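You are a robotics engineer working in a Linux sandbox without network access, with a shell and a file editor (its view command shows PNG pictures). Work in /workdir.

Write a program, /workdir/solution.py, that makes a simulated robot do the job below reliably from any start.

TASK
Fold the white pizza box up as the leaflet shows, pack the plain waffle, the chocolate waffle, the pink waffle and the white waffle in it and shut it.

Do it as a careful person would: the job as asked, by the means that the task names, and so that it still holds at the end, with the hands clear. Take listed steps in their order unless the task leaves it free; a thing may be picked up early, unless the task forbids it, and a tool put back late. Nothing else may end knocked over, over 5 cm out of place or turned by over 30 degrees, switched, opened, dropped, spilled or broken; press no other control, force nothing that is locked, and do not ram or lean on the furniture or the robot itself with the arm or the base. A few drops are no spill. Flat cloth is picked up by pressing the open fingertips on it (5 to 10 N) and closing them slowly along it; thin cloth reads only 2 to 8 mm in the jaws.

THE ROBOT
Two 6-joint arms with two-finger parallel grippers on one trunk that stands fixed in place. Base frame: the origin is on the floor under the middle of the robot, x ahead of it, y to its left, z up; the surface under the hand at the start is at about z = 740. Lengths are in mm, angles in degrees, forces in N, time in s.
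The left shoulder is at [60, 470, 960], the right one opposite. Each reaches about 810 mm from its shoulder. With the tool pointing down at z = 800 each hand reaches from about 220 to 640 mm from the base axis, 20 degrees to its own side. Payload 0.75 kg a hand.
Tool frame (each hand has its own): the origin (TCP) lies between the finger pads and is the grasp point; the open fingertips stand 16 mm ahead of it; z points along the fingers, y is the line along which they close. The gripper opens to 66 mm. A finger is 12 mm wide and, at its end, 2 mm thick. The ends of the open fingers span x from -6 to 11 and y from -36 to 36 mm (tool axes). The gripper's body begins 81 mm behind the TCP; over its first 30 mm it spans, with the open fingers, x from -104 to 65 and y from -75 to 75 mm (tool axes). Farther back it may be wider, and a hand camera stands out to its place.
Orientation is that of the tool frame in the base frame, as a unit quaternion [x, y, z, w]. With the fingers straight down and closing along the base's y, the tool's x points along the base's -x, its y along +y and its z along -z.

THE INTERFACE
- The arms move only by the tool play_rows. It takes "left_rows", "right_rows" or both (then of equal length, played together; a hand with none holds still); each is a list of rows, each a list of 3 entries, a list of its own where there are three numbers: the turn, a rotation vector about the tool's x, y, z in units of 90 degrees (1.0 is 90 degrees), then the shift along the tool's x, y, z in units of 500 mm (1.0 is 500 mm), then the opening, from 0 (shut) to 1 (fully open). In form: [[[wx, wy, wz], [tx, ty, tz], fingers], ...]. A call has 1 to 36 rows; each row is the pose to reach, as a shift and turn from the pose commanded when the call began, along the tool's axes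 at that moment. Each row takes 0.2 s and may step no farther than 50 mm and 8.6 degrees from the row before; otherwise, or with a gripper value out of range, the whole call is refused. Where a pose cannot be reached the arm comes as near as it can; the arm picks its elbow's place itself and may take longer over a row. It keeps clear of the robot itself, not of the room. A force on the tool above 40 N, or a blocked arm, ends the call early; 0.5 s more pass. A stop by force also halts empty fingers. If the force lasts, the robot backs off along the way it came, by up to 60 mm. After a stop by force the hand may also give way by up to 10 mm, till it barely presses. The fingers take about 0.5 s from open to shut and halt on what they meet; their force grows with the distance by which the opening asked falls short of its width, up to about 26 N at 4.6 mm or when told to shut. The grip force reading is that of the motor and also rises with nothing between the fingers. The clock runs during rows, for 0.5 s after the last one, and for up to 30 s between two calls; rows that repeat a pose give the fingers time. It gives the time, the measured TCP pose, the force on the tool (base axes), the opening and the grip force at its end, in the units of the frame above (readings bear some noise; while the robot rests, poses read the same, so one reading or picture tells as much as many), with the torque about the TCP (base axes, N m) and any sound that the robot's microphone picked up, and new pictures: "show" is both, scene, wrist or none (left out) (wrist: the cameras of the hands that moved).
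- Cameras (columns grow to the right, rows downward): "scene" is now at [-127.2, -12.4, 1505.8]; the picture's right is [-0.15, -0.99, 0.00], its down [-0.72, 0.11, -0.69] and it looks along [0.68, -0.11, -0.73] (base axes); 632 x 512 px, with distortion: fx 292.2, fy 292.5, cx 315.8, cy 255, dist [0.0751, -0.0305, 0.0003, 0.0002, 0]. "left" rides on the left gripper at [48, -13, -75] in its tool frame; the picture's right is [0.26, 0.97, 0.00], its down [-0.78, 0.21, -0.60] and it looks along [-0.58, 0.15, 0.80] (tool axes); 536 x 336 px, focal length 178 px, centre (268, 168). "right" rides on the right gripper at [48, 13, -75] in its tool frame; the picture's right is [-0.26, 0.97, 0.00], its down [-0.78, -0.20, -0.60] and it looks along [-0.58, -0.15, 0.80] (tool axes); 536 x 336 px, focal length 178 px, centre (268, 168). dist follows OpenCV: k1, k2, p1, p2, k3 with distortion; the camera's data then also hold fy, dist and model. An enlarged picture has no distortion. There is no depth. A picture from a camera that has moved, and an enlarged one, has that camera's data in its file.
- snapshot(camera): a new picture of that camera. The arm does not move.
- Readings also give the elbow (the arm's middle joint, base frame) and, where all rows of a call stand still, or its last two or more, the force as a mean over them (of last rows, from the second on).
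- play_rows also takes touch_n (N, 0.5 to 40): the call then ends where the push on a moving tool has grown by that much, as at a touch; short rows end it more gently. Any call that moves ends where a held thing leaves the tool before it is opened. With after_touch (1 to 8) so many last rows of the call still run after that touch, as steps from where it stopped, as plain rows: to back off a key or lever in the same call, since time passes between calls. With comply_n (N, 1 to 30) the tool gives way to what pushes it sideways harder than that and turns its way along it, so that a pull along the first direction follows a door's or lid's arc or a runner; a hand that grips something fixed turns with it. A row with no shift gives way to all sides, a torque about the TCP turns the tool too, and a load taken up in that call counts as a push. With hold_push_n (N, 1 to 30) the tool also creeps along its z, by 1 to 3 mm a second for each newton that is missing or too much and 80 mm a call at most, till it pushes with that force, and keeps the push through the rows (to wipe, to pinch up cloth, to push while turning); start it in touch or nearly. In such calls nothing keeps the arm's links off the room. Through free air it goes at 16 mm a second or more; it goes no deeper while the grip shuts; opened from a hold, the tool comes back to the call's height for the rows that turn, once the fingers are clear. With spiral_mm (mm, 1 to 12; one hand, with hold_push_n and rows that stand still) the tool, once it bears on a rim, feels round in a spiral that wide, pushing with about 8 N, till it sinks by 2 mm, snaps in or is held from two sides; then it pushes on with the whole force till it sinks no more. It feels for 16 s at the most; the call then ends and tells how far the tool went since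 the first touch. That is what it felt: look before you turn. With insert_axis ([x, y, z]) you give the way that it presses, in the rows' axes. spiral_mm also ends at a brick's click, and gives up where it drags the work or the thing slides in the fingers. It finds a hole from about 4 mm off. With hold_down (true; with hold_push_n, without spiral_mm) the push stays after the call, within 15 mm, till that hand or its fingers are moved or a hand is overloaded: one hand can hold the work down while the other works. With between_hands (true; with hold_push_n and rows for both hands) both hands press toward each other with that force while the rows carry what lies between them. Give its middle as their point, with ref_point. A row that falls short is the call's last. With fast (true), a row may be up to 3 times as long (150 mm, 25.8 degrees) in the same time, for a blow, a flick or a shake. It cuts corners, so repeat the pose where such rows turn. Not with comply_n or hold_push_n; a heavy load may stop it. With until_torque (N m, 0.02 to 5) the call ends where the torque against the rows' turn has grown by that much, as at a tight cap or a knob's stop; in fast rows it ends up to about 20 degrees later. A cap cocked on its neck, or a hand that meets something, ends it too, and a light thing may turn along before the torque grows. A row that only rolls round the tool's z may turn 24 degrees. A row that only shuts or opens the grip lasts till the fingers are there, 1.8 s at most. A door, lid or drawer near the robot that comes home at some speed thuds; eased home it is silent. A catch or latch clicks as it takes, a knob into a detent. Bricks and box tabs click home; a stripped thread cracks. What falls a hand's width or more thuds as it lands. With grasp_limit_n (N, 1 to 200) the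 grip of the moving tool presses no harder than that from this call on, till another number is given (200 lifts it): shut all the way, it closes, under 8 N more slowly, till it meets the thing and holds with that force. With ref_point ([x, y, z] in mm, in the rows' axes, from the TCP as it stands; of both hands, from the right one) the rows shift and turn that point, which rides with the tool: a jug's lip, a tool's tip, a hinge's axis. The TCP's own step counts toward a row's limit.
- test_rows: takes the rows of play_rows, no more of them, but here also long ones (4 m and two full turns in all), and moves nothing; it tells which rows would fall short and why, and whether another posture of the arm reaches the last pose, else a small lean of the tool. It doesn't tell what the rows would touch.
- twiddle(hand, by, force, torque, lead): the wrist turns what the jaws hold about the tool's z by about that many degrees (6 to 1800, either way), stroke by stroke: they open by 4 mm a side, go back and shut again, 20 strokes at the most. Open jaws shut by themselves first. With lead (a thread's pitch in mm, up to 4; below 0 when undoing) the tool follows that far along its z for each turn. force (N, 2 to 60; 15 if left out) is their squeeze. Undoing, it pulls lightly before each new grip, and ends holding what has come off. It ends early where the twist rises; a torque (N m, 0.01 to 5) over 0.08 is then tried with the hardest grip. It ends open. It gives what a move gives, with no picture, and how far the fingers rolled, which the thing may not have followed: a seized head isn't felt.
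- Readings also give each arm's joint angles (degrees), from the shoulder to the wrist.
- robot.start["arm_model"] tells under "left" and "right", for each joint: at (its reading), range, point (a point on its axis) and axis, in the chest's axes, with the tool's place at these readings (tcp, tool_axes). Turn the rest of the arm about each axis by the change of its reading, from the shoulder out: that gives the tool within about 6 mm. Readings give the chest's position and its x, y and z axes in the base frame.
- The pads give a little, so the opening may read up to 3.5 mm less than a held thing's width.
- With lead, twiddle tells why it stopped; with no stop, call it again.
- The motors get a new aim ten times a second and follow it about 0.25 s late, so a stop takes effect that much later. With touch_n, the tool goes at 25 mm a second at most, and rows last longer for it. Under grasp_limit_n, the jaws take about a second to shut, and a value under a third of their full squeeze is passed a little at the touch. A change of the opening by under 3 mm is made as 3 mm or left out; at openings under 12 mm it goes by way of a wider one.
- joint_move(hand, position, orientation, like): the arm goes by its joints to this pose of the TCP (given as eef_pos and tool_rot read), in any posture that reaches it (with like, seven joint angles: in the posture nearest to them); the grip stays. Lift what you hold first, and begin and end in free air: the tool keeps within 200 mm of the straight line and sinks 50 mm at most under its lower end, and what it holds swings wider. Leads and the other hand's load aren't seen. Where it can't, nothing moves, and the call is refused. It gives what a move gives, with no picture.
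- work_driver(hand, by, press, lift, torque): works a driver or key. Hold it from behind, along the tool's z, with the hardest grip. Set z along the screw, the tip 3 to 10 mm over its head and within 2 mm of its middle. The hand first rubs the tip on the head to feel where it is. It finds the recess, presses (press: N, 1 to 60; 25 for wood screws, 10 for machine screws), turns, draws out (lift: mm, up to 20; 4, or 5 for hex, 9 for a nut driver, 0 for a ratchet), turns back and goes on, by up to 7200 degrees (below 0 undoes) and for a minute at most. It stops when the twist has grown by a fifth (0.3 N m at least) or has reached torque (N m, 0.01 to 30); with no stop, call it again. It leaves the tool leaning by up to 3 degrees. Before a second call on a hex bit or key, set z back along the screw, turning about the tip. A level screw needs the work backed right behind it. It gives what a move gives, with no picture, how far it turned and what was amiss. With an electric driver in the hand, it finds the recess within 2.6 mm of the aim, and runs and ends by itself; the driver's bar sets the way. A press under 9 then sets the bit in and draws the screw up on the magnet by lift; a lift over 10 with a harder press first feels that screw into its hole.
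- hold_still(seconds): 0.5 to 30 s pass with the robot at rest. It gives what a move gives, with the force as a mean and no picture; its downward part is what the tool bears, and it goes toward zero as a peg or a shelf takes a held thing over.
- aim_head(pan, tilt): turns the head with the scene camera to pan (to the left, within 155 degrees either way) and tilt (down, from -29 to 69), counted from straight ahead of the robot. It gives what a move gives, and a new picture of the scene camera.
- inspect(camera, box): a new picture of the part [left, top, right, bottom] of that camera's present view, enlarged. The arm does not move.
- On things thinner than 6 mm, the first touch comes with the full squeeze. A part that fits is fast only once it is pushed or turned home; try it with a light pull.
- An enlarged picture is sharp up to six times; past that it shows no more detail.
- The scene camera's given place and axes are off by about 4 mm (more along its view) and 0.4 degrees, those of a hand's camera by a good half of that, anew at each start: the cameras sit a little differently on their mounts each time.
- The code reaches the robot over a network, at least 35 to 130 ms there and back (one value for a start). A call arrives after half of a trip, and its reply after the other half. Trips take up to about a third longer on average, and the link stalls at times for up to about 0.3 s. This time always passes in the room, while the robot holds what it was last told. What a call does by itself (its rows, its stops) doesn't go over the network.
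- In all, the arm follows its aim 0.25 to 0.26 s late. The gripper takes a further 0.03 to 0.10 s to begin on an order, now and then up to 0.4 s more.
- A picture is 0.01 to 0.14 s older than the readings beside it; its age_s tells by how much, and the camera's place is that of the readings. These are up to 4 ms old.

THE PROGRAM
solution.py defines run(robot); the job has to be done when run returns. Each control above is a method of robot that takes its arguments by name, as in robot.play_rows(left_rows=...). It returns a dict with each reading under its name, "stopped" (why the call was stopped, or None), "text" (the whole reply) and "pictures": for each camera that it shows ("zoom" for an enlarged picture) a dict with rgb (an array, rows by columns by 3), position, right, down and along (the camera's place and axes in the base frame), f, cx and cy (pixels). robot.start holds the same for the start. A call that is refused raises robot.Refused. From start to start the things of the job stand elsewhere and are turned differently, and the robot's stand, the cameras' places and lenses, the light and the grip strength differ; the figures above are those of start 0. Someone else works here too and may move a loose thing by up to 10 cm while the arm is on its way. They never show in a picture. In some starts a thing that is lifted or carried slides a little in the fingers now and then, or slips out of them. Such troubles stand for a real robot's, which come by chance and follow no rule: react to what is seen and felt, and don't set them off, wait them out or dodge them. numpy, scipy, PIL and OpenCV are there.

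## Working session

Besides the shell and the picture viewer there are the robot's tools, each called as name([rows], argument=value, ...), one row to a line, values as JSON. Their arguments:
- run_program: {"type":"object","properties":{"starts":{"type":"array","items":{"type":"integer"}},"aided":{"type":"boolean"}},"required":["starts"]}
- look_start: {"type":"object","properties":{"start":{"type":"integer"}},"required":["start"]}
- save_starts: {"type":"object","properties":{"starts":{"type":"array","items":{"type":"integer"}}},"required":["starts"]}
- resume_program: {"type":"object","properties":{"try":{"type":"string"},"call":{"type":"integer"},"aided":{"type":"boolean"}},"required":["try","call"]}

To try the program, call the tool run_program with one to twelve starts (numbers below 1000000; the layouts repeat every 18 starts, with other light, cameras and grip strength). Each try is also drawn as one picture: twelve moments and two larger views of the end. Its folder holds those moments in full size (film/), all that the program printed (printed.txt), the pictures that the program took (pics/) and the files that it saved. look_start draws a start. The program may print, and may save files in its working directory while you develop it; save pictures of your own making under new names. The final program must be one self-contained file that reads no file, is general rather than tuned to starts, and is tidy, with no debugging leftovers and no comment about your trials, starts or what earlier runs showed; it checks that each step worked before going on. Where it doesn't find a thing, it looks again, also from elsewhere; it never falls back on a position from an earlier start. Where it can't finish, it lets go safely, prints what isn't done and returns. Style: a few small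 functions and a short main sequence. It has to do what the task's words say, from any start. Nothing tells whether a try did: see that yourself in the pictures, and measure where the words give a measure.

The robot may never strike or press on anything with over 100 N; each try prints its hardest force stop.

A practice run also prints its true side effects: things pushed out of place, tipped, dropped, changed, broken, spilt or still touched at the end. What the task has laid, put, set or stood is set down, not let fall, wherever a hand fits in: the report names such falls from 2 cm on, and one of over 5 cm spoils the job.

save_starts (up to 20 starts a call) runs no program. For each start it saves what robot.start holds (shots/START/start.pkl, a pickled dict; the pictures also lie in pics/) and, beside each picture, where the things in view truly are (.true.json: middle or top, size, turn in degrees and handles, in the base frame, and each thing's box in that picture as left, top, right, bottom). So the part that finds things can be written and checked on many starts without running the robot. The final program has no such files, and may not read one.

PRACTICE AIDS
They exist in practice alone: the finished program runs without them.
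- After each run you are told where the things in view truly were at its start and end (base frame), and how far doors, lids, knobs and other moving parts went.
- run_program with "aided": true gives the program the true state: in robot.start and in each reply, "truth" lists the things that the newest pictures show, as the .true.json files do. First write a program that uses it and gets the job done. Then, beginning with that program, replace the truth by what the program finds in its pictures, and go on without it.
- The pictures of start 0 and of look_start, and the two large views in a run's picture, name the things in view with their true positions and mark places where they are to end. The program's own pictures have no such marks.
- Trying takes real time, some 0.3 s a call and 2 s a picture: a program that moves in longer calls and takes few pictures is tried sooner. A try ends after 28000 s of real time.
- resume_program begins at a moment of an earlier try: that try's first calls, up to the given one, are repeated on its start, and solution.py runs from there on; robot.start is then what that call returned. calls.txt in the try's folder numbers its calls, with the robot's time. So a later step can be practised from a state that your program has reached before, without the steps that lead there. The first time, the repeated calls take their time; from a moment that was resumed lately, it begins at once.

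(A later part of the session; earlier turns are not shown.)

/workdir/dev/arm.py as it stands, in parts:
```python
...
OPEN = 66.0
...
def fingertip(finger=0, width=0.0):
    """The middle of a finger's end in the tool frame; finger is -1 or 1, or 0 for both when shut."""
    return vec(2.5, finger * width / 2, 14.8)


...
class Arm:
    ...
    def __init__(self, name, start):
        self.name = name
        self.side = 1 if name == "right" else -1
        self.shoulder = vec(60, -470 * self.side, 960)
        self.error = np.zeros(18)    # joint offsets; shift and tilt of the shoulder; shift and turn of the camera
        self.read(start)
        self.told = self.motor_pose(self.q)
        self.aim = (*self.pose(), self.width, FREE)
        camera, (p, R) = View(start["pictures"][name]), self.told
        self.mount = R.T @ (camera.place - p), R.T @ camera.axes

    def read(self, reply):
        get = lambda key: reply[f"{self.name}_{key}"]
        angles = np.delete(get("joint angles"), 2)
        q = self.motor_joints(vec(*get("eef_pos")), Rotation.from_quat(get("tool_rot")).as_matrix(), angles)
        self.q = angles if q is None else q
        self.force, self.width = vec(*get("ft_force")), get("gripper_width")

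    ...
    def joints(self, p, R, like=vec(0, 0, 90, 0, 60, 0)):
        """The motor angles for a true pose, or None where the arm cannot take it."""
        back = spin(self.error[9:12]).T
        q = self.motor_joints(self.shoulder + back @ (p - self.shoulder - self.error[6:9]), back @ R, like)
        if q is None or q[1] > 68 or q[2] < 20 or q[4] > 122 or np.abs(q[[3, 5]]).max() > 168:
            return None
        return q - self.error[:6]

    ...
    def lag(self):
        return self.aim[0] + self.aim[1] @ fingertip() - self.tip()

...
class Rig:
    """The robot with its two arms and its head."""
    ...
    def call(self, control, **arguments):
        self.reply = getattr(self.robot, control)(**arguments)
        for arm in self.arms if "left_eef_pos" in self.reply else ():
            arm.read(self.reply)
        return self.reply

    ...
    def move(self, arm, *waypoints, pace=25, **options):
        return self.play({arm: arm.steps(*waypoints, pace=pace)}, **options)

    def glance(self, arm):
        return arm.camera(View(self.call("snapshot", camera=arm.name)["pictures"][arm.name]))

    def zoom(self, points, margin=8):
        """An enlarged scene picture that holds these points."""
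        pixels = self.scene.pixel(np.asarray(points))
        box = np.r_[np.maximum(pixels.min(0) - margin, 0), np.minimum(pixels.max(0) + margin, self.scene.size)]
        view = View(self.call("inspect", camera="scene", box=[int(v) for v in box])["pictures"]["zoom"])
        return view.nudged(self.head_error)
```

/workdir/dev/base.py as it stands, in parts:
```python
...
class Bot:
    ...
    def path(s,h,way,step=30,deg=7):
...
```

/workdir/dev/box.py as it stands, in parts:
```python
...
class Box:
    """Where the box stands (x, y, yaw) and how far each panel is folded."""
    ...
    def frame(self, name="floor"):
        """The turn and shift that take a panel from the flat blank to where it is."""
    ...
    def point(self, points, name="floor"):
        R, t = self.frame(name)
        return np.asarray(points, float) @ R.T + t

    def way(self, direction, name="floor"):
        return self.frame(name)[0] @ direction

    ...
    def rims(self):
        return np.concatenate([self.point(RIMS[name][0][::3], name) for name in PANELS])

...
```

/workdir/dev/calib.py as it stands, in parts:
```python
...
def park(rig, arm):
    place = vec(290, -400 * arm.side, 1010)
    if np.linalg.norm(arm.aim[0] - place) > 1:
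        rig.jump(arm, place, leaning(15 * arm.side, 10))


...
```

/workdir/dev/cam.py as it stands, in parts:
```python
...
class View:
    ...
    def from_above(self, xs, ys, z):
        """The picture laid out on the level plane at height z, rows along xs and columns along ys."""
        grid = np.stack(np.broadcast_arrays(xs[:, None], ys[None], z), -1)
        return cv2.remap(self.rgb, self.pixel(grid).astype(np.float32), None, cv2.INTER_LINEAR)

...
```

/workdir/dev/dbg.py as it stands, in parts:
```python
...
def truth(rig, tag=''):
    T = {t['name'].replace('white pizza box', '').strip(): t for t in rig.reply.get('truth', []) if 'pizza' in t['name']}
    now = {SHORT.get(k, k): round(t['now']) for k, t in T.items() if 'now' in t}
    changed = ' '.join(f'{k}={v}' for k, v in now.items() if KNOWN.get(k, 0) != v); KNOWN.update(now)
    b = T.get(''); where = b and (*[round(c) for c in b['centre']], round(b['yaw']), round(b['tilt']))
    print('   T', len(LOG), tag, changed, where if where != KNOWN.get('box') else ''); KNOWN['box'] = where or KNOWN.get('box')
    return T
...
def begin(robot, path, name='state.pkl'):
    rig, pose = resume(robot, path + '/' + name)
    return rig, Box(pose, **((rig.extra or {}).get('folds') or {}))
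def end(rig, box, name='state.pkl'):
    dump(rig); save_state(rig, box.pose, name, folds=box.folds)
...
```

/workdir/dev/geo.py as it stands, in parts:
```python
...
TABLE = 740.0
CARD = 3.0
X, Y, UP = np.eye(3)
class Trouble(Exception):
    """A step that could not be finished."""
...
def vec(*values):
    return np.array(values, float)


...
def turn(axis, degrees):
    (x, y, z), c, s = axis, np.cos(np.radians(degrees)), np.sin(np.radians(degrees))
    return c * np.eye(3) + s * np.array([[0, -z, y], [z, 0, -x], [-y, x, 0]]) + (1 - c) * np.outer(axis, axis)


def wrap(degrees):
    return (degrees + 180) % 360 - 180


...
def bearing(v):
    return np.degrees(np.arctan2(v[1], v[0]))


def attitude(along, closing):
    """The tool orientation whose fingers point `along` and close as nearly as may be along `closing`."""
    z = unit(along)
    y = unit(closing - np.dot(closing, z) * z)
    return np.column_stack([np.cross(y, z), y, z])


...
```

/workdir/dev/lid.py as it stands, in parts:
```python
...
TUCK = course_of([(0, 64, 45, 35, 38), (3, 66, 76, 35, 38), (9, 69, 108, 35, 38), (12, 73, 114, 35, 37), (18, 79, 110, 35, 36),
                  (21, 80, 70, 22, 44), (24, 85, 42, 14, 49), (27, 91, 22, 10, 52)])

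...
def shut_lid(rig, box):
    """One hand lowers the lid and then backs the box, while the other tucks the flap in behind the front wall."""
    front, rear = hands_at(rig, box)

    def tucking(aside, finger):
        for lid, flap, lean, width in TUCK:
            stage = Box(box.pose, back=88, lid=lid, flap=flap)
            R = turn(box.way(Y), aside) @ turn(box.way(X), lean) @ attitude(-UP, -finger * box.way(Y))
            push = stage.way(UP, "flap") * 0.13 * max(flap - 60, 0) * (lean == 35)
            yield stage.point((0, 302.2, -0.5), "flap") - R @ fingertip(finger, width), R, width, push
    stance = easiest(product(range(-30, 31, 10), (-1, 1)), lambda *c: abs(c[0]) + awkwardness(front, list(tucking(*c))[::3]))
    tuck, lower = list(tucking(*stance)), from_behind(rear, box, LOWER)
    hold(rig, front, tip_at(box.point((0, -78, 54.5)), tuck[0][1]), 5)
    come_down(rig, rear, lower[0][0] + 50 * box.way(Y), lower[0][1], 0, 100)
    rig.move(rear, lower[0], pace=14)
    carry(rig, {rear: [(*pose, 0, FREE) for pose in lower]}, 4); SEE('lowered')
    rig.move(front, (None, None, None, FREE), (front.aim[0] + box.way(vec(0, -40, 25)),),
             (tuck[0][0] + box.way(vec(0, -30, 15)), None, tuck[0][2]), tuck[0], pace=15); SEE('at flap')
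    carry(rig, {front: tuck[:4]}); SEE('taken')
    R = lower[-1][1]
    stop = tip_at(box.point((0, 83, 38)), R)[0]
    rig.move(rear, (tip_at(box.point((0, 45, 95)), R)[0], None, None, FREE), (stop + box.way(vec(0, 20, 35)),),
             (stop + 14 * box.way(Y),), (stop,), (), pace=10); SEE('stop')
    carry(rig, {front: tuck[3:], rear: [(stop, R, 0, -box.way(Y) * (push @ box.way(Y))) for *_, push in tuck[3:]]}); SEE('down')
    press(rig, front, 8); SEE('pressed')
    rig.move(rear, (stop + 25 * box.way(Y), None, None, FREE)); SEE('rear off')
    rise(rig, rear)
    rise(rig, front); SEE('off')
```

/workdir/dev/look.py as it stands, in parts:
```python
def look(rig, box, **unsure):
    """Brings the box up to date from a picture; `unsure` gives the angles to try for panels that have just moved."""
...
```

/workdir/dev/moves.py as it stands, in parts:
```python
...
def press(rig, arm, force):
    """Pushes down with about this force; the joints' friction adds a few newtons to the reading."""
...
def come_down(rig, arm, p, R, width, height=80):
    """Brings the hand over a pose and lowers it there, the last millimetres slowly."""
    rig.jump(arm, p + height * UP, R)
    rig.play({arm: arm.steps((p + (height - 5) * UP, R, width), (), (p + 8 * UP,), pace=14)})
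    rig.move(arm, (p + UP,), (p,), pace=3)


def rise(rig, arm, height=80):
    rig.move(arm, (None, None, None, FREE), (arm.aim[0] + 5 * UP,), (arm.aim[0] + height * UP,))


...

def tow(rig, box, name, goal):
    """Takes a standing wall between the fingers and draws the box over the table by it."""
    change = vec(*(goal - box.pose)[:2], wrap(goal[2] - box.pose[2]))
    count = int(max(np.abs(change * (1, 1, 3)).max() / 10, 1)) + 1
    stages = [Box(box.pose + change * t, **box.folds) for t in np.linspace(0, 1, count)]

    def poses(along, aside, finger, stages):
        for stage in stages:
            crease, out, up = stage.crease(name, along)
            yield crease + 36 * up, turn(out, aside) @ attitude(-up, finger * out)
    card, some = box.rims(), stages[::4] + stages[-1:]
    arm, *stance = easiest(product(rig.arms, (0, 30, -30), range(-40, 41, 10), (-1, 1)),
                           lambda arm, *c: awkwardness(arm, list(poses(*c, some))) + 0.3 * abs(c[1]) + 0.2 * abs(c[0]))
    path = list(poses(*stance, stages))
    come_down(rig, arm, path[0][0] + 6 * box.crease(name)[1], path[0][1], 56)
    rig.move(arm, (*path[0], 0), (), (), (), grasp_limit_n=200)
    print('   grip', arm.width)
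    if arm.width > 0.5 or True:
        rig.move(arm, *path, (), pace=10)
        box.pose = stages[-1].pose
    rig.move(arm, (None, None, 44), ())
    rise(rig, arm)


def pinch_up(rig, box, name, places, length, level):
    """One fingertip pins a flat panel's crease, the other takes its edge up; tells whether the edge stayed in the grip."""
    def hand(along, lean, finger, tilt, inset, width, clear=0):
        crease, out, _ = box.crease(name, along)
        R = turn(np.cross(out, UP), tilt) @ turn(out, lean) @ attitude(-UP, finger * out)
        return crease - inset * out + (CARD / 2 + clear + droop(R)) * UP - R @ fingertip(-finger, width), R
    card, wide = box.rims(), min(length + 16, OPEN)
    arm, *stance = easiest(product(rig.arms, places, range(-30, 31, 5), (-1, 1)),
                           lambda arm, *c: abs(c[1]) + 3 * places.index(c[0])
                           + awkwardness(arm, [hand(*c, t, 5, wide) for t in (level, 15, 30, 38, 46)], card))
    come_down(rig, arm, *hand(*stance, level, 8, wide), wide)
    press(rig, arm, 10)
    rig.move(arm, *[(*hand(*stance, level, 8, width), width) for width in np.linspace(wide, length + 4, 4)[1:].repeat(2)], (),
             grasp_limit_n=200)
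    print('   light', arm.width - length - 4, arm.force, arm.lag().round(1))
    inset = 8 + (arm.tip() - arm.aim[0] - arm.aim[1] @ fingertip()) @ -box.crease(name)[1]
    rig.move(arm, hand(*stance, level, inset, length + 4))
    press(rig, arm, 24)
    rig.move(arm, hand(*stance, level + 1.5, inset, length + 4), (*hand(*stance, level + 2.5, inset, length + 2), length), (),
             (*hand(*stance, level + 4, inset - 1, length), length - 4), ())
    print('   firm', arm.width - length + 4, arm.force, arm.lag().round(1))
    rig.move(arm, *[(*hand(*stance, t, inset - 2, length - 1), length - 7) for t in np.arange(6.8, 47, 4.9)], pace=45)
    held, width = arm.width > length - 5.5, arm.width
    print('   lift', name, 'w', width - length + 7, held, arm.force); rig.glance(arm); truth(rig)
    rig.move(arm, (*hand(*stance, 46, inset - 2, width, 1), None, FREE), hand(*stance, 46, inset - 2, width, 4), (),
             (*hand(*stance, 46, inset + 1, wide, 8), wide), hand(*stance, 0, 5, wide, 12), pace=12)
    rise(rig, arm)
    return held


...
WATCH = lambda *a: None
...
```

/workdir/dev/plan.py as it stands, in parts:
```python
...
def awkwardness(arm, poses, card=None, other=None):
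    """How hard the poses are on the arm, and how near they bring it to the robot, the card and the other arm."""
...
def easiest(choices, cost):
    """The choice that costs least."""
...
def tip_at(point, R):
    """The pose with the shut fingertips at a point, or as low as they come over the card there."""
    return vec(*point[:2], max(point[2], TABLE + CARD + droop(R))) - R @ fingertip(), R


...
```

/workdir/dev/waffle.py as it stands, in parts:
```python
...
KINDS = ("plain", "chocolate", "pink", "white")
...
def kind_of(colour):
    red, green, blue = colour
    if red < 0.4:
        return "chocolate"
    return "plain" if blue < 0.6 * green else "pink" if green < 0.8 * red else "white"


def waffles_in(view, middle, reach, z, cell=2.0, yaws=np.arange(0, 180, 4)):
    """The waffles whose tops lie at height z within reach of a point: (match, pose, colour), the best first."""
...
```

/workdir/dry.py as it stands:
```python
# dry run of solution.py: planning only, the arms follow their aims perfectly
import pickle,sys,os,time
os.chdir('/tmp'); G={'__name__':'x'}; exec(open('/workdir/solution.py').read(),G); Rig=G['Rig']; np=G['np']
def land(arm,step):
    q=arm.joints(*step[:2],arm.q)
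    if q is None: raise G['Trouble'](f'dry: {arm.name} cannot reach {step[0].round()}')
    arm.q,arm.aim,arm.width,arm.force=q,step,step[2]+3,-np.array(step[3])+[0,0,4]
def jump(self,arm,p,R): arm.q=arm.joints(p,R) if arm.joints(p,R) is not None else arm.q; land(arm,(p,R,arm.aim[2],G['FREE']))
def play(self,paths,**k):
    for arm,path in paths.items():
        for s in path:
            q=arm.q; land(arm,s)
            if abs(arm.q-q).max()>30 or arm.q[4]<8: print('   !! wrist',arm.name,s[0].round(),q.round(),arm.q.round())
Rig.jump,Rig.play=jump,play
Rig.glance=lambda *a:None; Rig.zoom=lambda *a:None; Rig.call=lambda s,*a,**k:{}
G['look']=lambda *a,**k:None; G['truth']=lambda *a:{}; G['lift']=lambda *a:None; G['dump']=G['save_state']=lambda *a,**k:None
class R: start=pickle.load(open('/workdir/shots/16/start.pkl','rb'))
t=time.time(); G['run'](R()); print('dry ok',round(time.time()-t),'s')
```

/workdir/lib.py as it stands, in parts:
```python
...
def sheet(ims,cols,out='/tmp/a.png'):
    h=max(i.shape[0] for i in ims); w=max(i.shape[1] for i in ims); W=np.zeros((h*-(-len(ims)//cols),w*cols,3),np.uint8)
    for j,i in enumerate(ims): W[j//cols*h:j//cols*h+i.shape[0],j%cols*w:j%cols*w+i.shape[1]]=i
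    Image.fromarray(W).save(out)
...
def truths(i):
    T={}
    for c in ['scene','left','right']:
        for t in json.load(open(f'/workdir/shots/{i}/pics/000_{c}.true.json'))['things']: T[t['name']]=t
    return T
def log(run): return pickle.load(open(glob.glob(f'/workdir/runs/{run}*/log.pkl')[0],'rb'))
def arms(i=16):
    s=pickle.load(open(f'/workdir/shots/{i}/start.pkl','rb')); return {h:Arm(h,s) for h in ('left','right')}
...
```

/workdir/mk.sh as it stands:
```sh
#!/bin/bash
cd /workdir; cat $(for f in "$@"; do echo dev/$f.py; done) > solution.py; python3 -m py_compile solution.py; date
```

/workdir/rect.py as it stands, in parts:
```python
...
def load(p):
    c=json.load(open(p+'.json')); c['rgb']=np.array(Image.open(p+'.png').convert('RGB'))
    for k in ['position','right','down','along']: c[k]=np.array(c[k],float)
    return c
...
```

View /tmp/a.png

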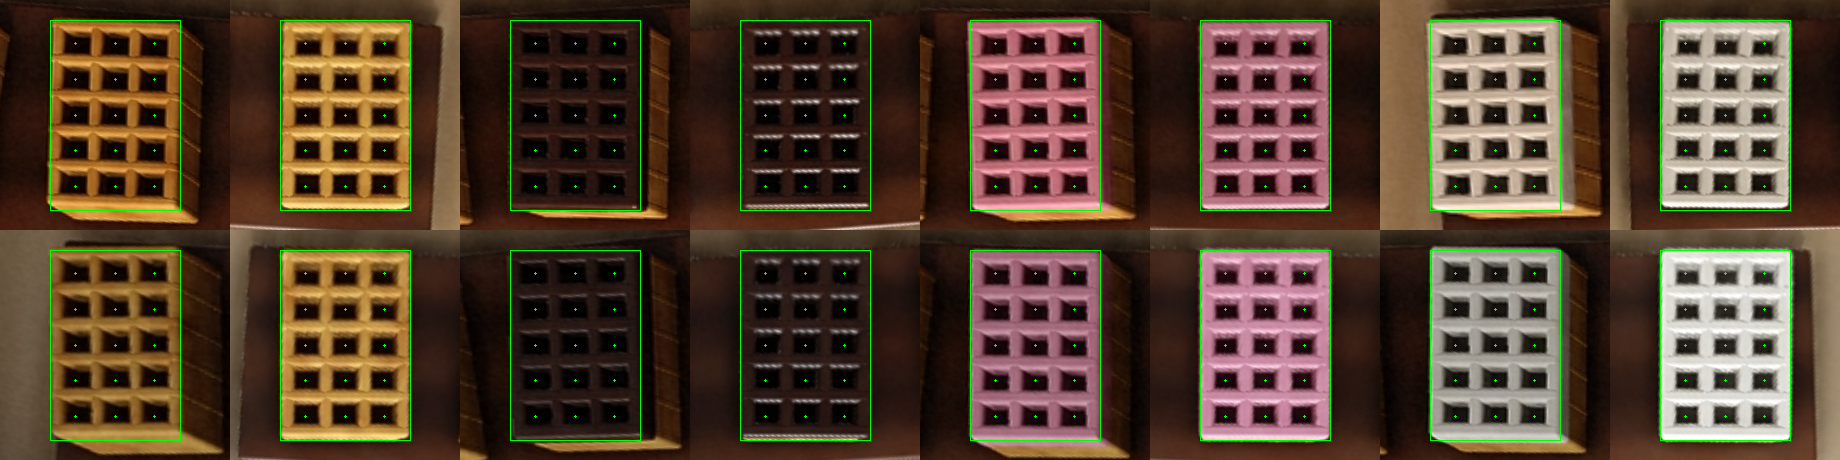

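```bash
cd /workdir && cat > /tmp/r.py <<'E'
import sys,os; sys.path.insert(0,'/workdir'); os.environ['MODS']='geo cam blank arm calib box plan waffle'
from lib import *
a=arms()['right']
for s in range(18):
    T=truths(s); out=[]
    for kind in KINDS:
        w=T.get(kind+' waffle')
        if not w: out.append('?'); continue
        c=vec(*w['centre'][:2],760); Rw=turn(UP,w['yaw'])
        best=None
        for tilt,lean in sorted(product(range(-16,17,4),range(-45,46,5)),key=lambda t:4*abs(t[0])+abs(t[1])):
            R=Rw@turn(X,tilt)@turn(Y,lean)@attitude(-UP,Y)
            qs=[a.joints(*tip_at(c+h*UP,R)) for h in (0,60)]
            if all(q is not None and q[2]>28 and q[4]>12 for q in qs): best=(tilt,lean,int(qs[0][4])); break
        r=np.hypot(*(c-a.shoulder)[:2])
        if best is None or best[:2]!=(0,0): out.append(f"{kind} r={r:.0f} rel={wrap(2*(w['yaw']-bearing(c-a.shoulder)))/2:.0f} {best}")
    b=T.get('waffle board',{}); print(s,b.get('centre'),b.get('yaw'),out)
E
python3 /tmp/r.py
```

```text
0 [398.0, -267.0, 745.0] -93.0 []
1 None None ['white r=646 rel=74 (12, 10, 65)']
2 None None []
3 [474.0, -267.0, 745.0] 86.0 []
4 [453.0, -291.0, 745.0] -89.0 []
5 None None []
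6 None None ['plain r=615 rel=68 (0, -20, 73)']
7 [433.0, -303.0, 745.0] -109.0 []
8 [447.0, -308.0, 745.0] -87.0 []
9 None None ['white r=620 rel=75 (4, 15, 72)']
10 None None ['white r=660 rel=75 (16, 10, 60)']
11 None None []
12 [505.0, -273.0, 745.0] 87.0 ['plain r=602 rel=72 (0, -10, 76)']
13 [490.0, -277.0, 745.0] 93.0 []
14 None None ['plain r=734 rel=80 None', 'chocolate r=652 rel=71 (-12, -15, 64)']
15 None None []
16 [472.0, -318.0, 745.0] -95.0 []
17 [459.0, -325.0, 745.0] -88.0 []
```

```bash
cd /workdir && python3 - <<'E'
s=open('dev/moves.py').read()
a=s.index('def tow('); b=s.index('def pinch_up')
s=s[:a]+'''def tow(rig, box, walls, goal):
    """Takes one of these standing walls between the fingers and draws the box over the table by it."""
    change = vec(*(goal - box.pose)[:2], wrap(goal[2] - box.pose[2]))
    count = int(max(np.abs(change * (1, 1, 2.5)).max() / 10, 1)) + 1
    stages = [Box(box.pose + change * t, **box.folds) for t in np.linspace(0, 1, count)]

    def poses(name, along, aside, finger, stages):
        for stage in stages:
            crease, out, up = stage.crease(name, along)
            yield crease + 36 * up - 3 * (name == "front") * out, turn(out, aside) @ attitude(-up, finger * out)
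    some = stages[::5] + stages[-1:]
    arm, *stance = easiest(product(rig.arms, walls, (0, 30, -30), range(-40, 41, 10), (-1, 1)),
                           lambda arm, *c: awkwardness(arm, list(poses(*c, some))) + 0.3 * abs(c[2]) + 0.2 * abs(c[1]))
    path = list(poses(*stance, stages))
    come_down(rig, arm, path[0][0] + 6 * box.crease(stance[0])[1], path[0][1], 56)
    rig.move(arm, (*path[0], 0), (), (), (), grasp_limit_n=200)
    print('   grip', arm.width)
    rig.move(arm, *path, (), pace=10)
    box.pose = stages[-1].pose
    rig.move(arm, (None, None, 44), ())
    rise(rig, arm)


'''+s[b:]
open('dev/moves.py','w').write(s)
s=open('dev/lid.py').read()
s=s.replace("    press(rig, front, 8); SEE('pressed')\n","").replace("(27, 91, 22, 10, 52)","(27, 92, 22, 10, 52)").replace("box.point((0, -78, 54.5))","box.point((0, -76.5, 54.5))")
open('dev/lid.py','w').write(s)
E
cat > dev/pack.py <<'E'


# ---------------------------------------------------------------- packing

SLOTS_FOR_WAFFLES = [(44, 38), (-44, 38), (44, -26), (-44, -26)]


def find_waffles(rig, box):
    """The poses of the waffles that lie outside the box, in the order of the task, and of those inside it."""
    for arm in rig.arms:
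        park(rig, arm)
    view = rig.zoom([(x, y, BOARD) for x in (220, 820) for y in (-430, 30)], 0)
    card = np.median(rig.scene_card, 0)
    found = sorted(waffles_in(view, (520, -200), (300, 230), BOARD + 17), key=lambda f: KINDS.index(kind_of(f[2] / card)))
    poses = [pose for match, pose, _ in found if match > 0.55]
    within = lambda pose: (np.abs(box.frame()[0].T @ vec(*(pose - box.pose)[:2], 0))[:2] < (85, 60)).all()
    print('   waffles', [(kind_of(f[2] / card), round(float(f[0]), 2), f[1]) for f in found])
    return [pose for pose in poses if not within(pose)], [pose for pose in poses if within(pose)]


def sight_waffle(rig, arm, pose, tops):
    """The waffle's pose and the height of its top as the hand's camera sees them, or None if it is not there."""
    view = rig.glance(arm)
    seen = [(*found[:2], z) for z in tops for found in waffles_in(view, pose[:2], (7, 7), z, 1.0, pose[2] + np.arange(-8, 9))[:1]]
    print('   sight', [(round(float(m), 2), p - pose, z) for m, p, z in seen])
    match, pose, z = max(seen, key=lambda each: each[0], default=(0, None, None))
    return (pose, z) if match > 0.7 else None


def over_waffle(pose, top, hand):
    """The pose in which a hand, turned so against the waffle, has its fingertips halfway down the waffle's sides."""
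    R = turn(UP, pose[2]) @ hand
    return vec(*pose[:2], top - 11) - R @ fingertip(), R


def pack_one(rig, box, pose, slot):
    """Carries a waffle to its place in the box; tells whether it got there."""
    arm, card = rig.right, box.rims()
    goal = box.point((*slot, CARD + WAFFLE[2] + 1.5))

    def cost(hand, flip):
        pick, put = over_waffle(pose, BOARD + WAFFLE[2], hand), over_waffle(vec(*goal[:2], box.pose[2] + flip), goal[2], hand)
        outward = max(0, -put[1][:, 2] @ box.way(Y) * np.sign(slot[1]))
        return (awkwardness(arm, [pick, (pick[0] + 65 * UP, pick[1])]) + awkwardness(arm, [put], card) + 200 * abs(hand[1, 2])
                + 50 * abs(hand[0, 2]) + 300 * outward + 10 * (pick[1][1, 0] > 0))
    hands = [turn(X, tilt) @ turn(Y, lean) @ attitude(-UP, finger * Y)
             for tilt, lean, finger in product(range(-16, 17, 4), range(-20, 21, 10), (-1, 1))]
    hand, flip = easiest(product(hands, (0, 180)), cost)
    print('   hand', hand[:, 2], flip)
    p, R = over_waffle(pose, BOARD + WAFFLE[2], hand)
    rig.jump(arm, p + 65 * UP, R)
    rig.move(arm, (None, None, OPEN), (p + 35 * UP,), (), (), pace=10)
    seen = sight_waffle(rig, arm, pose, (BOARD + WAFFLE[2], TABLE + WAFFLE[2]))
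    if seen is None:
        rise(rig, arm)
        return False
    p, R = over_waffle(*seen, hand)
    rig.move(arm, (p + 22 * UP, R), (p + 3 * UP,), pace=6)
    rig.move(arm, (p,), (), pace=2); print('   down', arm.lag())
    rig.move(arm, (None, None, 0), (), (), grasp_limit_n=4); print('   grip', arm.width, rig.reply['right_finger_force']); rig.glance(arm)
    put, level = over_waffle(vec(*goal[:2], box.pose[2] + flip), goal[2], hand)
    high = lambda place: vec(*place[:2], put[2] + 62)
    if not 44 < arm.width < 58 or rig.move(arm, (p + 6 * UP,), (high(p),), (high(put), level), (), pace=15):
        rig.move(arm, (None, None, OPEN), ())
        rise(rig, arm, 40)
        return False
    expected = vec(*goal[:2], box.pose[2] + flip)
    seen = sight_waffle(rig, arm, expected, [goal[2] + 62])
    if seen is not None:
        put[:2] -= (seen[0] - expected)[:2]
    rig.move(arm, (high(put),), (put + 4 * UP,), pace=8)
    rig.move(arm, (put,), (), pace=2); print('   put', arm.lag(), arm.width); rig.glance(arm)
    rig.move(arm, (None, None, 58), (), ())
    rig.move(arm, (put + 15 * UP,), pace=5)
    rise(rig, arm, 70)
    return True


def pack(rig, box):
    for _ in range(10):
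        outside, inside = find_waffles(rig, box)
        if len(inside) == len(KINDS):
            return
        if outside:
            look(rig, box)
            free = [slot for slot in SLOTS_FOR_WAFFLES
                    if all(np.linalg.norm(box.point((*slot, 0))[:2] - pose[:2]) > 35 for pose in inside)]
            pack_one(rig, box, outside[0], free[0])
    raise Trouble("not all waffles are in the box")
E
cat > dev/e29.py <<'E'


def run(robot):
    global SEE, WATCH
    rig, box = begin(robot, '049_start16', 's0.pkl')
    rig.scene_card = rig.scene.from_above(np.arange(380, 430.0), np.arange(80, 120.0), 743).reshape(-1, 3)
    def SEE(tag=''):
        rig.zoom(box.point([(-110, -100, 0), (110, 130, 0), (-110, 100, 130), (110, -100, 0)]), 0)
        local = lambda a: (box.frame()[0].T @ a.lag()).round()
        truth(rig, f'{tag} lag {local(rig.left)} {local(rig.right)}')
    try:
        for goal in ((345, 110, 270), (345, 70, 360), (370, -62, 360)):
            tow(rig, box, ['front', 'left side', 'right side'], vec(*goal)); look(rig, box)
        end(rig, box, 's0.pkl')
        pack(rig, box); look(rig, box); end(rig, box, 's1.pkl')
        shut_lid(rig, box)
        rig.call('hold_still', seconds=10); SEE('later')
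    finally:
        end(rig, box)
E
./mk.sh geo cam blank arm calib box look plan moves lid waffle pack dbg e29 && cat >> dry.py <<'E'
E
python3 - <<'E'
s=open('/workdir/dry.py').read()
s=s.replace("class R:","""def _pack(rig,box):
    for w,slot in zip([(346,-306,88),(430,-314,81),(513,-322,87),(597,-330,83)],G['SLOTS_FOR_WAFFLES']): rig.reply={'right_finger_force':0}; G['pack_one'](rig,box,np.array(w,float),slot)
G['pack']=_pack; G['sight_waffle']=lambda rig,arm,pose,tops:(pose,tops[0])
class R:""").replace("step[2]+3,","(step[2]+3 if step[2] else 50),")
open('/workdir/dry.py','w').write(s)
E
python3 dry.py
```

```text
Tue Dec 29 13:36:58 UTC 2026
   easiest 0 ['.', 'left side', 0, 0, 1]
   grip 50
   easiest 3 ['.', 'front', 0, 10, -1]
   grip 50
   easiest 0 ['.', 'front', 0, 0, -1]
   grip 50
   easiest 8 ['.', 180]
   hand [ 0.  0. -1.] 180
   down [-0.  0.  0.]
   grip 50 0
   put [ 0. -0.  0.] 50
   easiest 0 ['.', 0]
   hand [ 0.  0. -1.] 0
   down [0. 0. 0.]
   grip 50 0
   put [ 0.  0. -0.] 50
   easiest 0 ['.', 0]
   hand [ 0.  0. -1.] 0
   down [0. 0. 0.]
   grip 50 0
   put [ 0. -0. -0.] 50
   easiest 5 ['.', 0]
   hand [ 0.  0. -1.] 0
   down [0. 0. 0.]
   grip 50 0
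   put [ 0.  0. -0.] 50
   easiest 0 [0, -1]
   easiest 0 [0, -90]
dry ok 2 s
```

resume_program(try="049_start16", call=561, aided=true)

```text
start 16: the program ran to its end; ended at 1068 s after 142 calls; force stops 0; side effects: none; picture: runs/051_start16/film.png
truly, at the start (base frame, mm): white pizza box middle [408.0, 100.0, 741.0], turned 178.0 degrees; plain waffle middle [346.0, -306.0, 760.0], turned -92.0 degrees; white pizza box inside top [408.0, 98.0, 743.0], turned 178.0 degrees; chocolate waffle middle [430.0, -314.0, 760.0], turned -99.0 degrees; pink waffle middle [513.0, -322.0, 760.0], turned -93.0 degrees; white waffle middle [597.0, -330.0, 760.0], turned -97.0 degrees; power valve middle [350.0, -453.0, 792.0], turned -90.0 degrees; power valve middle [415.0, -453.0, 792.0], turned -90.0 degrees; power valve middle [480.0, -453.0, 792.0], turned -90.0 degrees; waffle board middle [472.0, -318.0, 745.0], turned -95.0 degrees; rectifier valve middle [415.0, -518.0, 792.0], turned -90.0 degrees; small valve middle [260.0, -445.0, 778.0], turned -90.0 degrees; white pizza box back wall middle [404.0, -4.0, 741.0], turned to -0.0 degrees (shut 90.0, open 0.0); white pizza box right back ear middle [273.0, 2.0, 741.0], turned to 0.0 degrees (shut 90.0, open 0.0); white pizza box right side middle [277.0, 105.0, 741.0], turned to 0.0 degrees (shut 90.0, open 0.0); small valve middle [350.0, -518.0, 778.0], turned -90.0 degrees
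truly, at the end (base frame, mm): white pizza box middle [359.0, -73.0, 741.0], turned 0.0 degrees; white pizza box inside top [359.0, -72.0, 743.0], turned 0.0 degrees; pink waffle middle [403.0, -98.0, 753.0], turned -179.0 degrees; white waffle middle [314.0, -99.0, 753.0], turned -179.0 degrees; white pizza box wall top middle [359.0, -149.0, 792.0], turned to 74.8 degrees (shut 90.0, open 0.0); white pizza box back wall middle [358.0, 7.0, 767.0], turned to 87.6 degrees (shut 90.0, open 0.0); white pizza box lid middle [359.0, -66.0, 790.0], turned to 93.2 degrees (shut 90.0, open 0.0); white pizza box lid flap middle [359.0, -141.0, 769.0], turned to 86.6 degrees (shut 90.0, open 0.0); white pizza box inner wall middle [359.0, -146.0, 769.0], turned to 104.1 degrees (shut 90.0, open 0.0); white pizza box front wall middle [359.0, -153.0, 767.0], turned to 89.6 degrees (shut 90.0, open 0.0); white pizza box right back ear middle [437.0, 3.0, 767.0], turned to 89.4 degrees (shut 90.0, open 0.0); white pizza box left back ear middle [280.0, 3.0, 767.0], turned to 89.4 degrees (shut 90.0, open 0.0); white pizza box left front ear middle [281.0, -149.0, 767.0], turned to 89.6 degrees (shut 90.0, open 0.0); white pizza box right lid wing middle [457.0, -69.0, 772.0], turned to 99.7 degrees (shut 90.0, open 0.0); white pizza box right side middle [465.0, -73.0, 767.0], turned to 89.4 degrees (shut 90.0, open 0.0); white pizza box left lid wing middle [260.0, -69.0, 772.0], turned to 99.4 degrees (shut 90.0, open 0.0)
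truly, parts that move: white pizza box back wall turns from 90 (shut) to 0 (open) degrees: -0 at the start, -0.1 to 90.5 on the way, 87.6 at the end; white pizza box right back ear turns from 90 (shut) to 0 (open) degrees: 0 at the start, 0 to 90.8 on the way, 89.4 at the end; white pizza box right side turns from 90 (shut) to 0 (open) degrees: 0 at the start, 0 to 89.5 on the way, 89.4 at the end; white pizza box lid flap turns from 90 (shut) to 0 (open) degrees: 0.2 at the start, 0 to 125.3 on the way, 86.6 at the end; white pizza box lid turns from 90 (shut) to 0 (open) degrees: 0.1 at the start, -0.7 to 93.2 on the way, 93.2 at the end; white pizza box right lid wing turns from 90 (shut) to 0 (open) degrees: 99.9 at the start, 99.7 to 99.9 on the way, 99.7 at the end; white pizza box left lid wing turns from 90 (shut) to 0 (open) degrees: 99.7 at the start, 99.4 to 99.7 on the way, 99.4 at the end; white pizza box left back ear turns from 90 (shut) to 0 (open) degrees: 85.3 at the start, 83.9 to 90.1 on the way, 89.4 at the end
.,  1.]), np.float64(761.0))]
   down [ 0.4 -0.5  0.3]
   grip 51.7 5.0
   sight [(0.64, array([-4.,  2.,  0.]), np.float64(827.5))]
   put [-0.   0.6  0.8] 45.2
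   waffles [('plain', 0.97, array([408., -24.,   0.])), ('chocolate', 0.8, array([320., -22.,   0.])), ('pink', 0.96, array([ 522., -322.,   88.])), ('white', 0.94, array([ 606., -328.,   84.]))]
   LOOK 626 0.77 [368.4 -58.5 360. ] front=89 ledge=90 liner=87 back=30 flap=72 rs=90 rfe=103 rbe=85 rw=104 ls=88 lfe=92 lbe=85 lw=97 | off [  6.4   2.5 360. ] 
   easiest 0 ['.', 0]
   hand [ 0.  0. -1.] 0
   sight [(1.01, array([-3.,  4., -2.]), np.float64(771.0)), (0.88, array([-2.,  7., -1.]), np.float64(761.0))]
   down [ 1.1 -0.1  1.3]
   grip 51.3 6.3
   sight [(0.61, array([-3.,  2.,  0.]), np.float64(827.5))]
   put [0.3 0.7 1.1] 46.2
   waffles [('plain', 0.98, array([410., -22.,   0.])), ('chocolate', 0.85, array([322., -22.,   0.])), ('pink', 0.93, array([410., -86.,   0.])), ('white', 0.95, array([ 606., -328.,   84.]))]
   LOOK 644 0.77 [368.6 -59.9 359.8] front=89 ledge=94 liner=86 back=30 flap=72 rs=90 rfe=98 rbe=86 rw=103 ls=87 lfe=92 lbe=86 lw=98 | off [  6.6   3.1 359.8] 
   easiest 9 ['.', 0]
   hand [ 0.  0. -1.] 0
   sight [(0.97, array([-3.,  2., -1.]), np.float64(771.0)), (0.9, array([-2.,  6., -1.]), np.float64(761.0))]
   down [0.2 1.  1. ]
   grip 51.3 0.9
   sight [(0.54, array([-3.,  1.,  0.]), np.float64(827.5))]
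   put [-0.   0.4  0.1] 45.9
   waffles [('plain', 1.02, array([408., -24.,   0.])), ('chocolate', 0.88, array([320., -24.,   0.])), ('pink', 0.92, array([410., -86.,   0.])), ('white', 0.94, array([320., -86.,   0.]))]
   LOOK 662 0.76 [367.9 -61.4 360. ] front=89 ledge=97 liner=87 back=30 flap=72 rs=90 rfe=98 rbe=85 rw=104 ls=88 lfe=92 lbe=86 lw=97 | off [  5.9   2.6 360. ] 
STATE s1.pkl at call 662
   easiest 0 [0, -1]
   easiest 0 [0, -90]
   T 118 lowered lag [-3. -0. -1.] [1. 3. 3.] top=75 lid=62 fw=90 iw=104 flap=71 bw=90 LFe=90 Rw=100 RBe=90 Lw=100 (362, -62, 741, 0, 0)
   T 120 at flap lag [ 2.  3. -1.] [ 1. -0.  0.] LBe=90 (358, -65, 741, 1, 0)
   T 123 taken lag [ 5.  5. -1.] [0. 0. 1.] lid=64 flap=82 (357, -65, 741, 1, 0)
   T 125 stop lag [ 1. -1.  1.] [ 0. -0.  1.] bw=89 lid=65 
   T 135 down lag [-1. -0. -1.] [-1.  3.  2.] flap=87 bw=88 lid=93 RBe=89 LBe=89 (359, -73, 741, 0, 0)
   T 137 rear off lag [-1. -1.  1.] [-1.  3.  2.]  
   T 140 off lag [ 0. -0. -0.] [-1.  1. -0.]  
   T 142 later lag [-1.  1. -4.] [-2. -1. -4.]  
STATE state.pkl at call 703
```

```bash
cd /workdir && cat > /tmp/w.py <<'E'
import sys; sys.path.insert(0,'/workdir')
from lib import *
L=log('051_start16')
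for i,(c,S,r) in enumerate(L[28:50],29):
    print(i,c,r.get('t'),r.get('right_gripper_width'),r.get('right_finger_force'),r.get('right_ft_force'),r.get('stopped'))
g=[r['pictures']['right']['rgb'] for c,S,r in L if c=='snapshot']
z=[r['pictures']['zoom']['rgb'][::3,::3].repeat(2,0).repeat(2,1) for c,S,r in L if c=='inspect']
sheet(g[:4]+g[12:16]+[z[0],z[2],z[12],z[-1]],4)
E
python3 /tmp/w.py; grep -n "grip\|LOOK" runs/051_start16/printed.txt | head -8 | cut -c1-200
```

```text
29 inspect None None None None None
30 joint_move 896.6 44.2 0.1 [-2.9, -2.0, 1.6] None
31 play_rows 898.5 66.0 0.0 [1.2, 1.1, 2.2] None
32 snapshot None None None None None
33 play_rows 900.9 66.0 0.3 [0.9, 1.3, 2.4] None
34 play_rows 902.2 66.0 0.1 [-1.5, -0.8, 2.2] None
35 play_rows 903.5 51.3 1.4 [-0.1, 0.5, 0.4] None
36 snapshot None None None None None
37 play_rows 909.3 45.9 2.4 [-5.8, -8.0, 0.0] None
38 snapshot None None None None None
39 play_rows 912.0 45.9 2.8 [0.0, 0.6, 1.1] None
40 play_rows 913.2 45.9 2.6 [-2.0, -2.1, 2.6] None
41 snapshot None None None None None
42 play_rows 914.6 57.8 0.0 [-1.3, -1.8, 1.6] None
43 play_rows 915.9 58.1 0.1 [1.0, 1.2, -3.9] None
44 play_rows 917.6 58.1 0.0 [1.7, 0.9, -3.4] None
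45 joint_move 920.1 58.1 0.1 [3.1, 1.2, 1.7] None
46 inspect None None None None None
47 inspect None None None None None
48 joint_move 922.9 58.1 0.0 [-4.1, -2.5, 1.3] None
49 play_rows 924.8 66.0 0.1 [1.4, 0.3, 2.1] None
50 snapshot None None None None None
2:   grip 1.7
3:   LOOK 570 0.78 [345.1 111.1 269.5] front=89 ledge=88 liner=94 back=33 flap=70 rs=88 rfe=94 rbe=94 rw=100 ls=90 lfe=101 lbe=87 lw=99 | off [6.1 1.1 0.5] 
5:   grip 8.2
6:   LOOK 579 0.71 [345.3  70.  359.3] front=90 ledge=90 liner=101 back=33 flap=71 rs=90 rfe=95 rbe=90 rw=104 ls=88 lfe=97 lbe=87 lw=97 | off [6.3 1.  0.3] lw=-2
8:   grip 8.2
9:   LOOK 588 0.78 [367.8 -62.3 360.3] front=89 ledge=88 liner=100 back=32 flap=71 rs=89 rfe=99 rbe=91 rw=104 ls=88 lfe=97 lbe=87 lw=97 | off [  5.8   2.7 360.3] 
12:   LOOK 590 0.77 [367.8 -62.3 360.4] front=89 ledge=89 liner=98 back=32 flap=71 rs=90 rfe=101 rbe=92 rw=104 ls=88 lfe=95 lbe=87 lw=97 | off [  5.8   2.7 360.4] 
17:   grip 51.3 1.4
```

View /tmp/a.png

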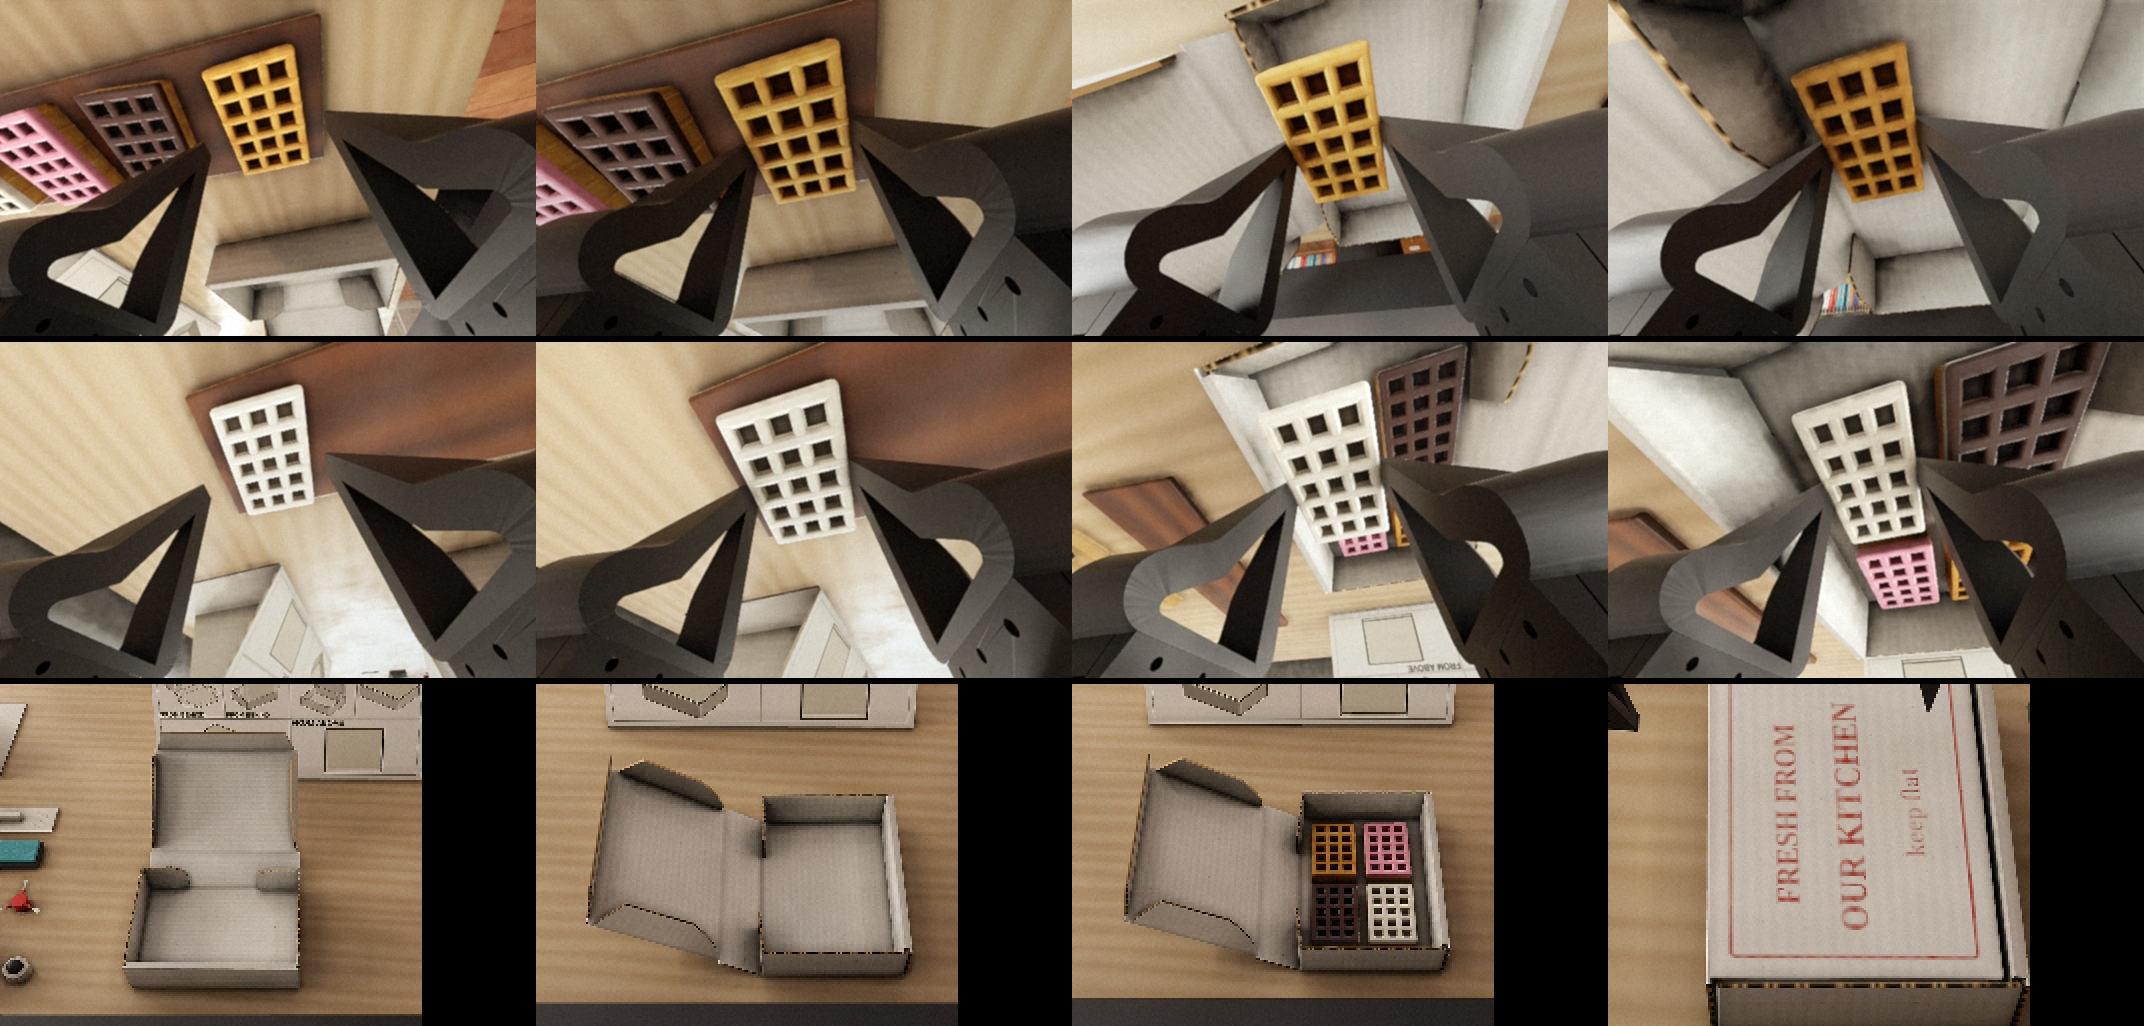

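```bash
cd /workdir && cat > /tmp/c.py <<'E'
import sys,os; sys.path.insert(0,'/workdir'); os.environ['MODS']='geo cam blank arm calib box plan moves'
from lib import *
import lib
class Stop(Exception): pass
def easiest(choices,cost): raise Stop(min((cost(*c),c[0].name[0]) for c in choices))
def cheapest(options): raise Stop(min((o[0],o[1].name[0] if len(o)>1 else '') for o in options))
lib.easiest,lib.cheapest=easiest,cheapest
class R: start=pickle.load(open('/workdir/shots/16/start.pkl','rb'))
rig=Rig(R())
def c(f,*a,**k):
    try: f(rig,*a,**k)
    except Stop as e: return f'{min(e.args[0][0],999):.0f}{e.args[0][1]}'
if __name__=='__main__':
  for s in range(int(sys.argv[1]),18,2):
    T=truths(s); b=T['white pizza box']; box=Box((*b['centre'][:2],b['yaw'])); out=[]
    for side,sg in (('right ',1),('left ',-1)):
        out.append((side,c(pinch_up,box,side+'side',[0,30,-30,55,-55],50.5,-3.2),c(sweep,box,side+'side',[45,-45],(5,48,90,150),(53,46,43,38),[(0,30),(-sg*30,30),(0,65),(0,-30),(0,-65)])))
    print(s,box.pose,out,'waffle y',max(T[k+' waffle']['centre'][1] for k in KINDS if k+' waffle' in T) if 0 else max(t['centre'][1] for n,t in T.items() if n.endswith('waffle')),flush=True)
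E
(time python3 /tmp/c.py 0) > /tmp/c0.txt 2>&1 & python3 /tmp/c.py 1 > /tmp/c1.txt; wait; cat /tmp/c0.txt /tmp/c1.txt | sort -n
```

```text
0 [ 429.  166. -177.] [('right ', '0l', '21r'), ('left ', '23l', '39l')] waffle y -261.0
real	0m40.316s
sys	0m0.075s
user	0m39.995s
1 [396.  40.  22.] [('right ', '16l', '17l'), ('left ', '6l', '19r')] waffle y -260.0
2 [434. 112. 168.] [('right ', '0l', '13l'), ('left ', '999l', '53l')] waffle y -260.0
3 [423. 181. 170.] [('right ', '0l', '30l'), ('left ', '39l', '49l')] waffle y -259.0
4 [395. 137. 174.] [('right ', '59l', '34l'), ('left ', '23l', '31l')] waffle y -289.0
5 [429.  78. 167.] [('right ', '5l', '11l'), ('left ', '999l', '43r')] waffle y -317.0
6 [438. 133. 164.] [('right ', '0l', '15l'), ('left ', '999l', '57l')] waffle y -274.0
7 [455.  11. -16.] [('right ', '66r', '30r'), ('left ', '26r', '14r')] waffle y -262.0
8 [436. 107. 166.] [('right ', '2l', '12l'), ('left ', '999l', '56l')] waffle y -301.0
9 [ 465.   90. -179.] [('right ', '9l', '17r'), ('left ', '191l', '53l')] waffle y -284.0
10 [384. 179. 175.] [('right ', '118l', '53l'), ('left ', '10l', '30l')] waffle y -262.0
11 [401. 162. 159.] [('right ', '0l', '22l'), ('left ', '71l', '40r')] waffle y -236.0
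12 [431. 150. 150.] [('right ', '0l', '21l'), ('left ', '59r', '23r')] waffle y -265.0
13 [462. 124. 141.] [('right ', '11l', '18l'), ('left ', '46r', '14r')] waffle y -270.0
14 [ 383.  198. -173.] [('right ', '112l', '49r'), ('left ', '0l', '27l')] waffle y -263.0
15 [444.  21. -24.] [('right ', '34r', '14r'), ('left ', '22r', '14l')] waffle y -276.0
16 [408. 100. 178.] [('right ', '14l', '34l'), ('left ', '38l', '32l')] waffle y -306.0
17 [ 476.  105. -179.] [('right ', '8l', '17r'), ('left ', '999l', '58l')] waffle y -320.0
```

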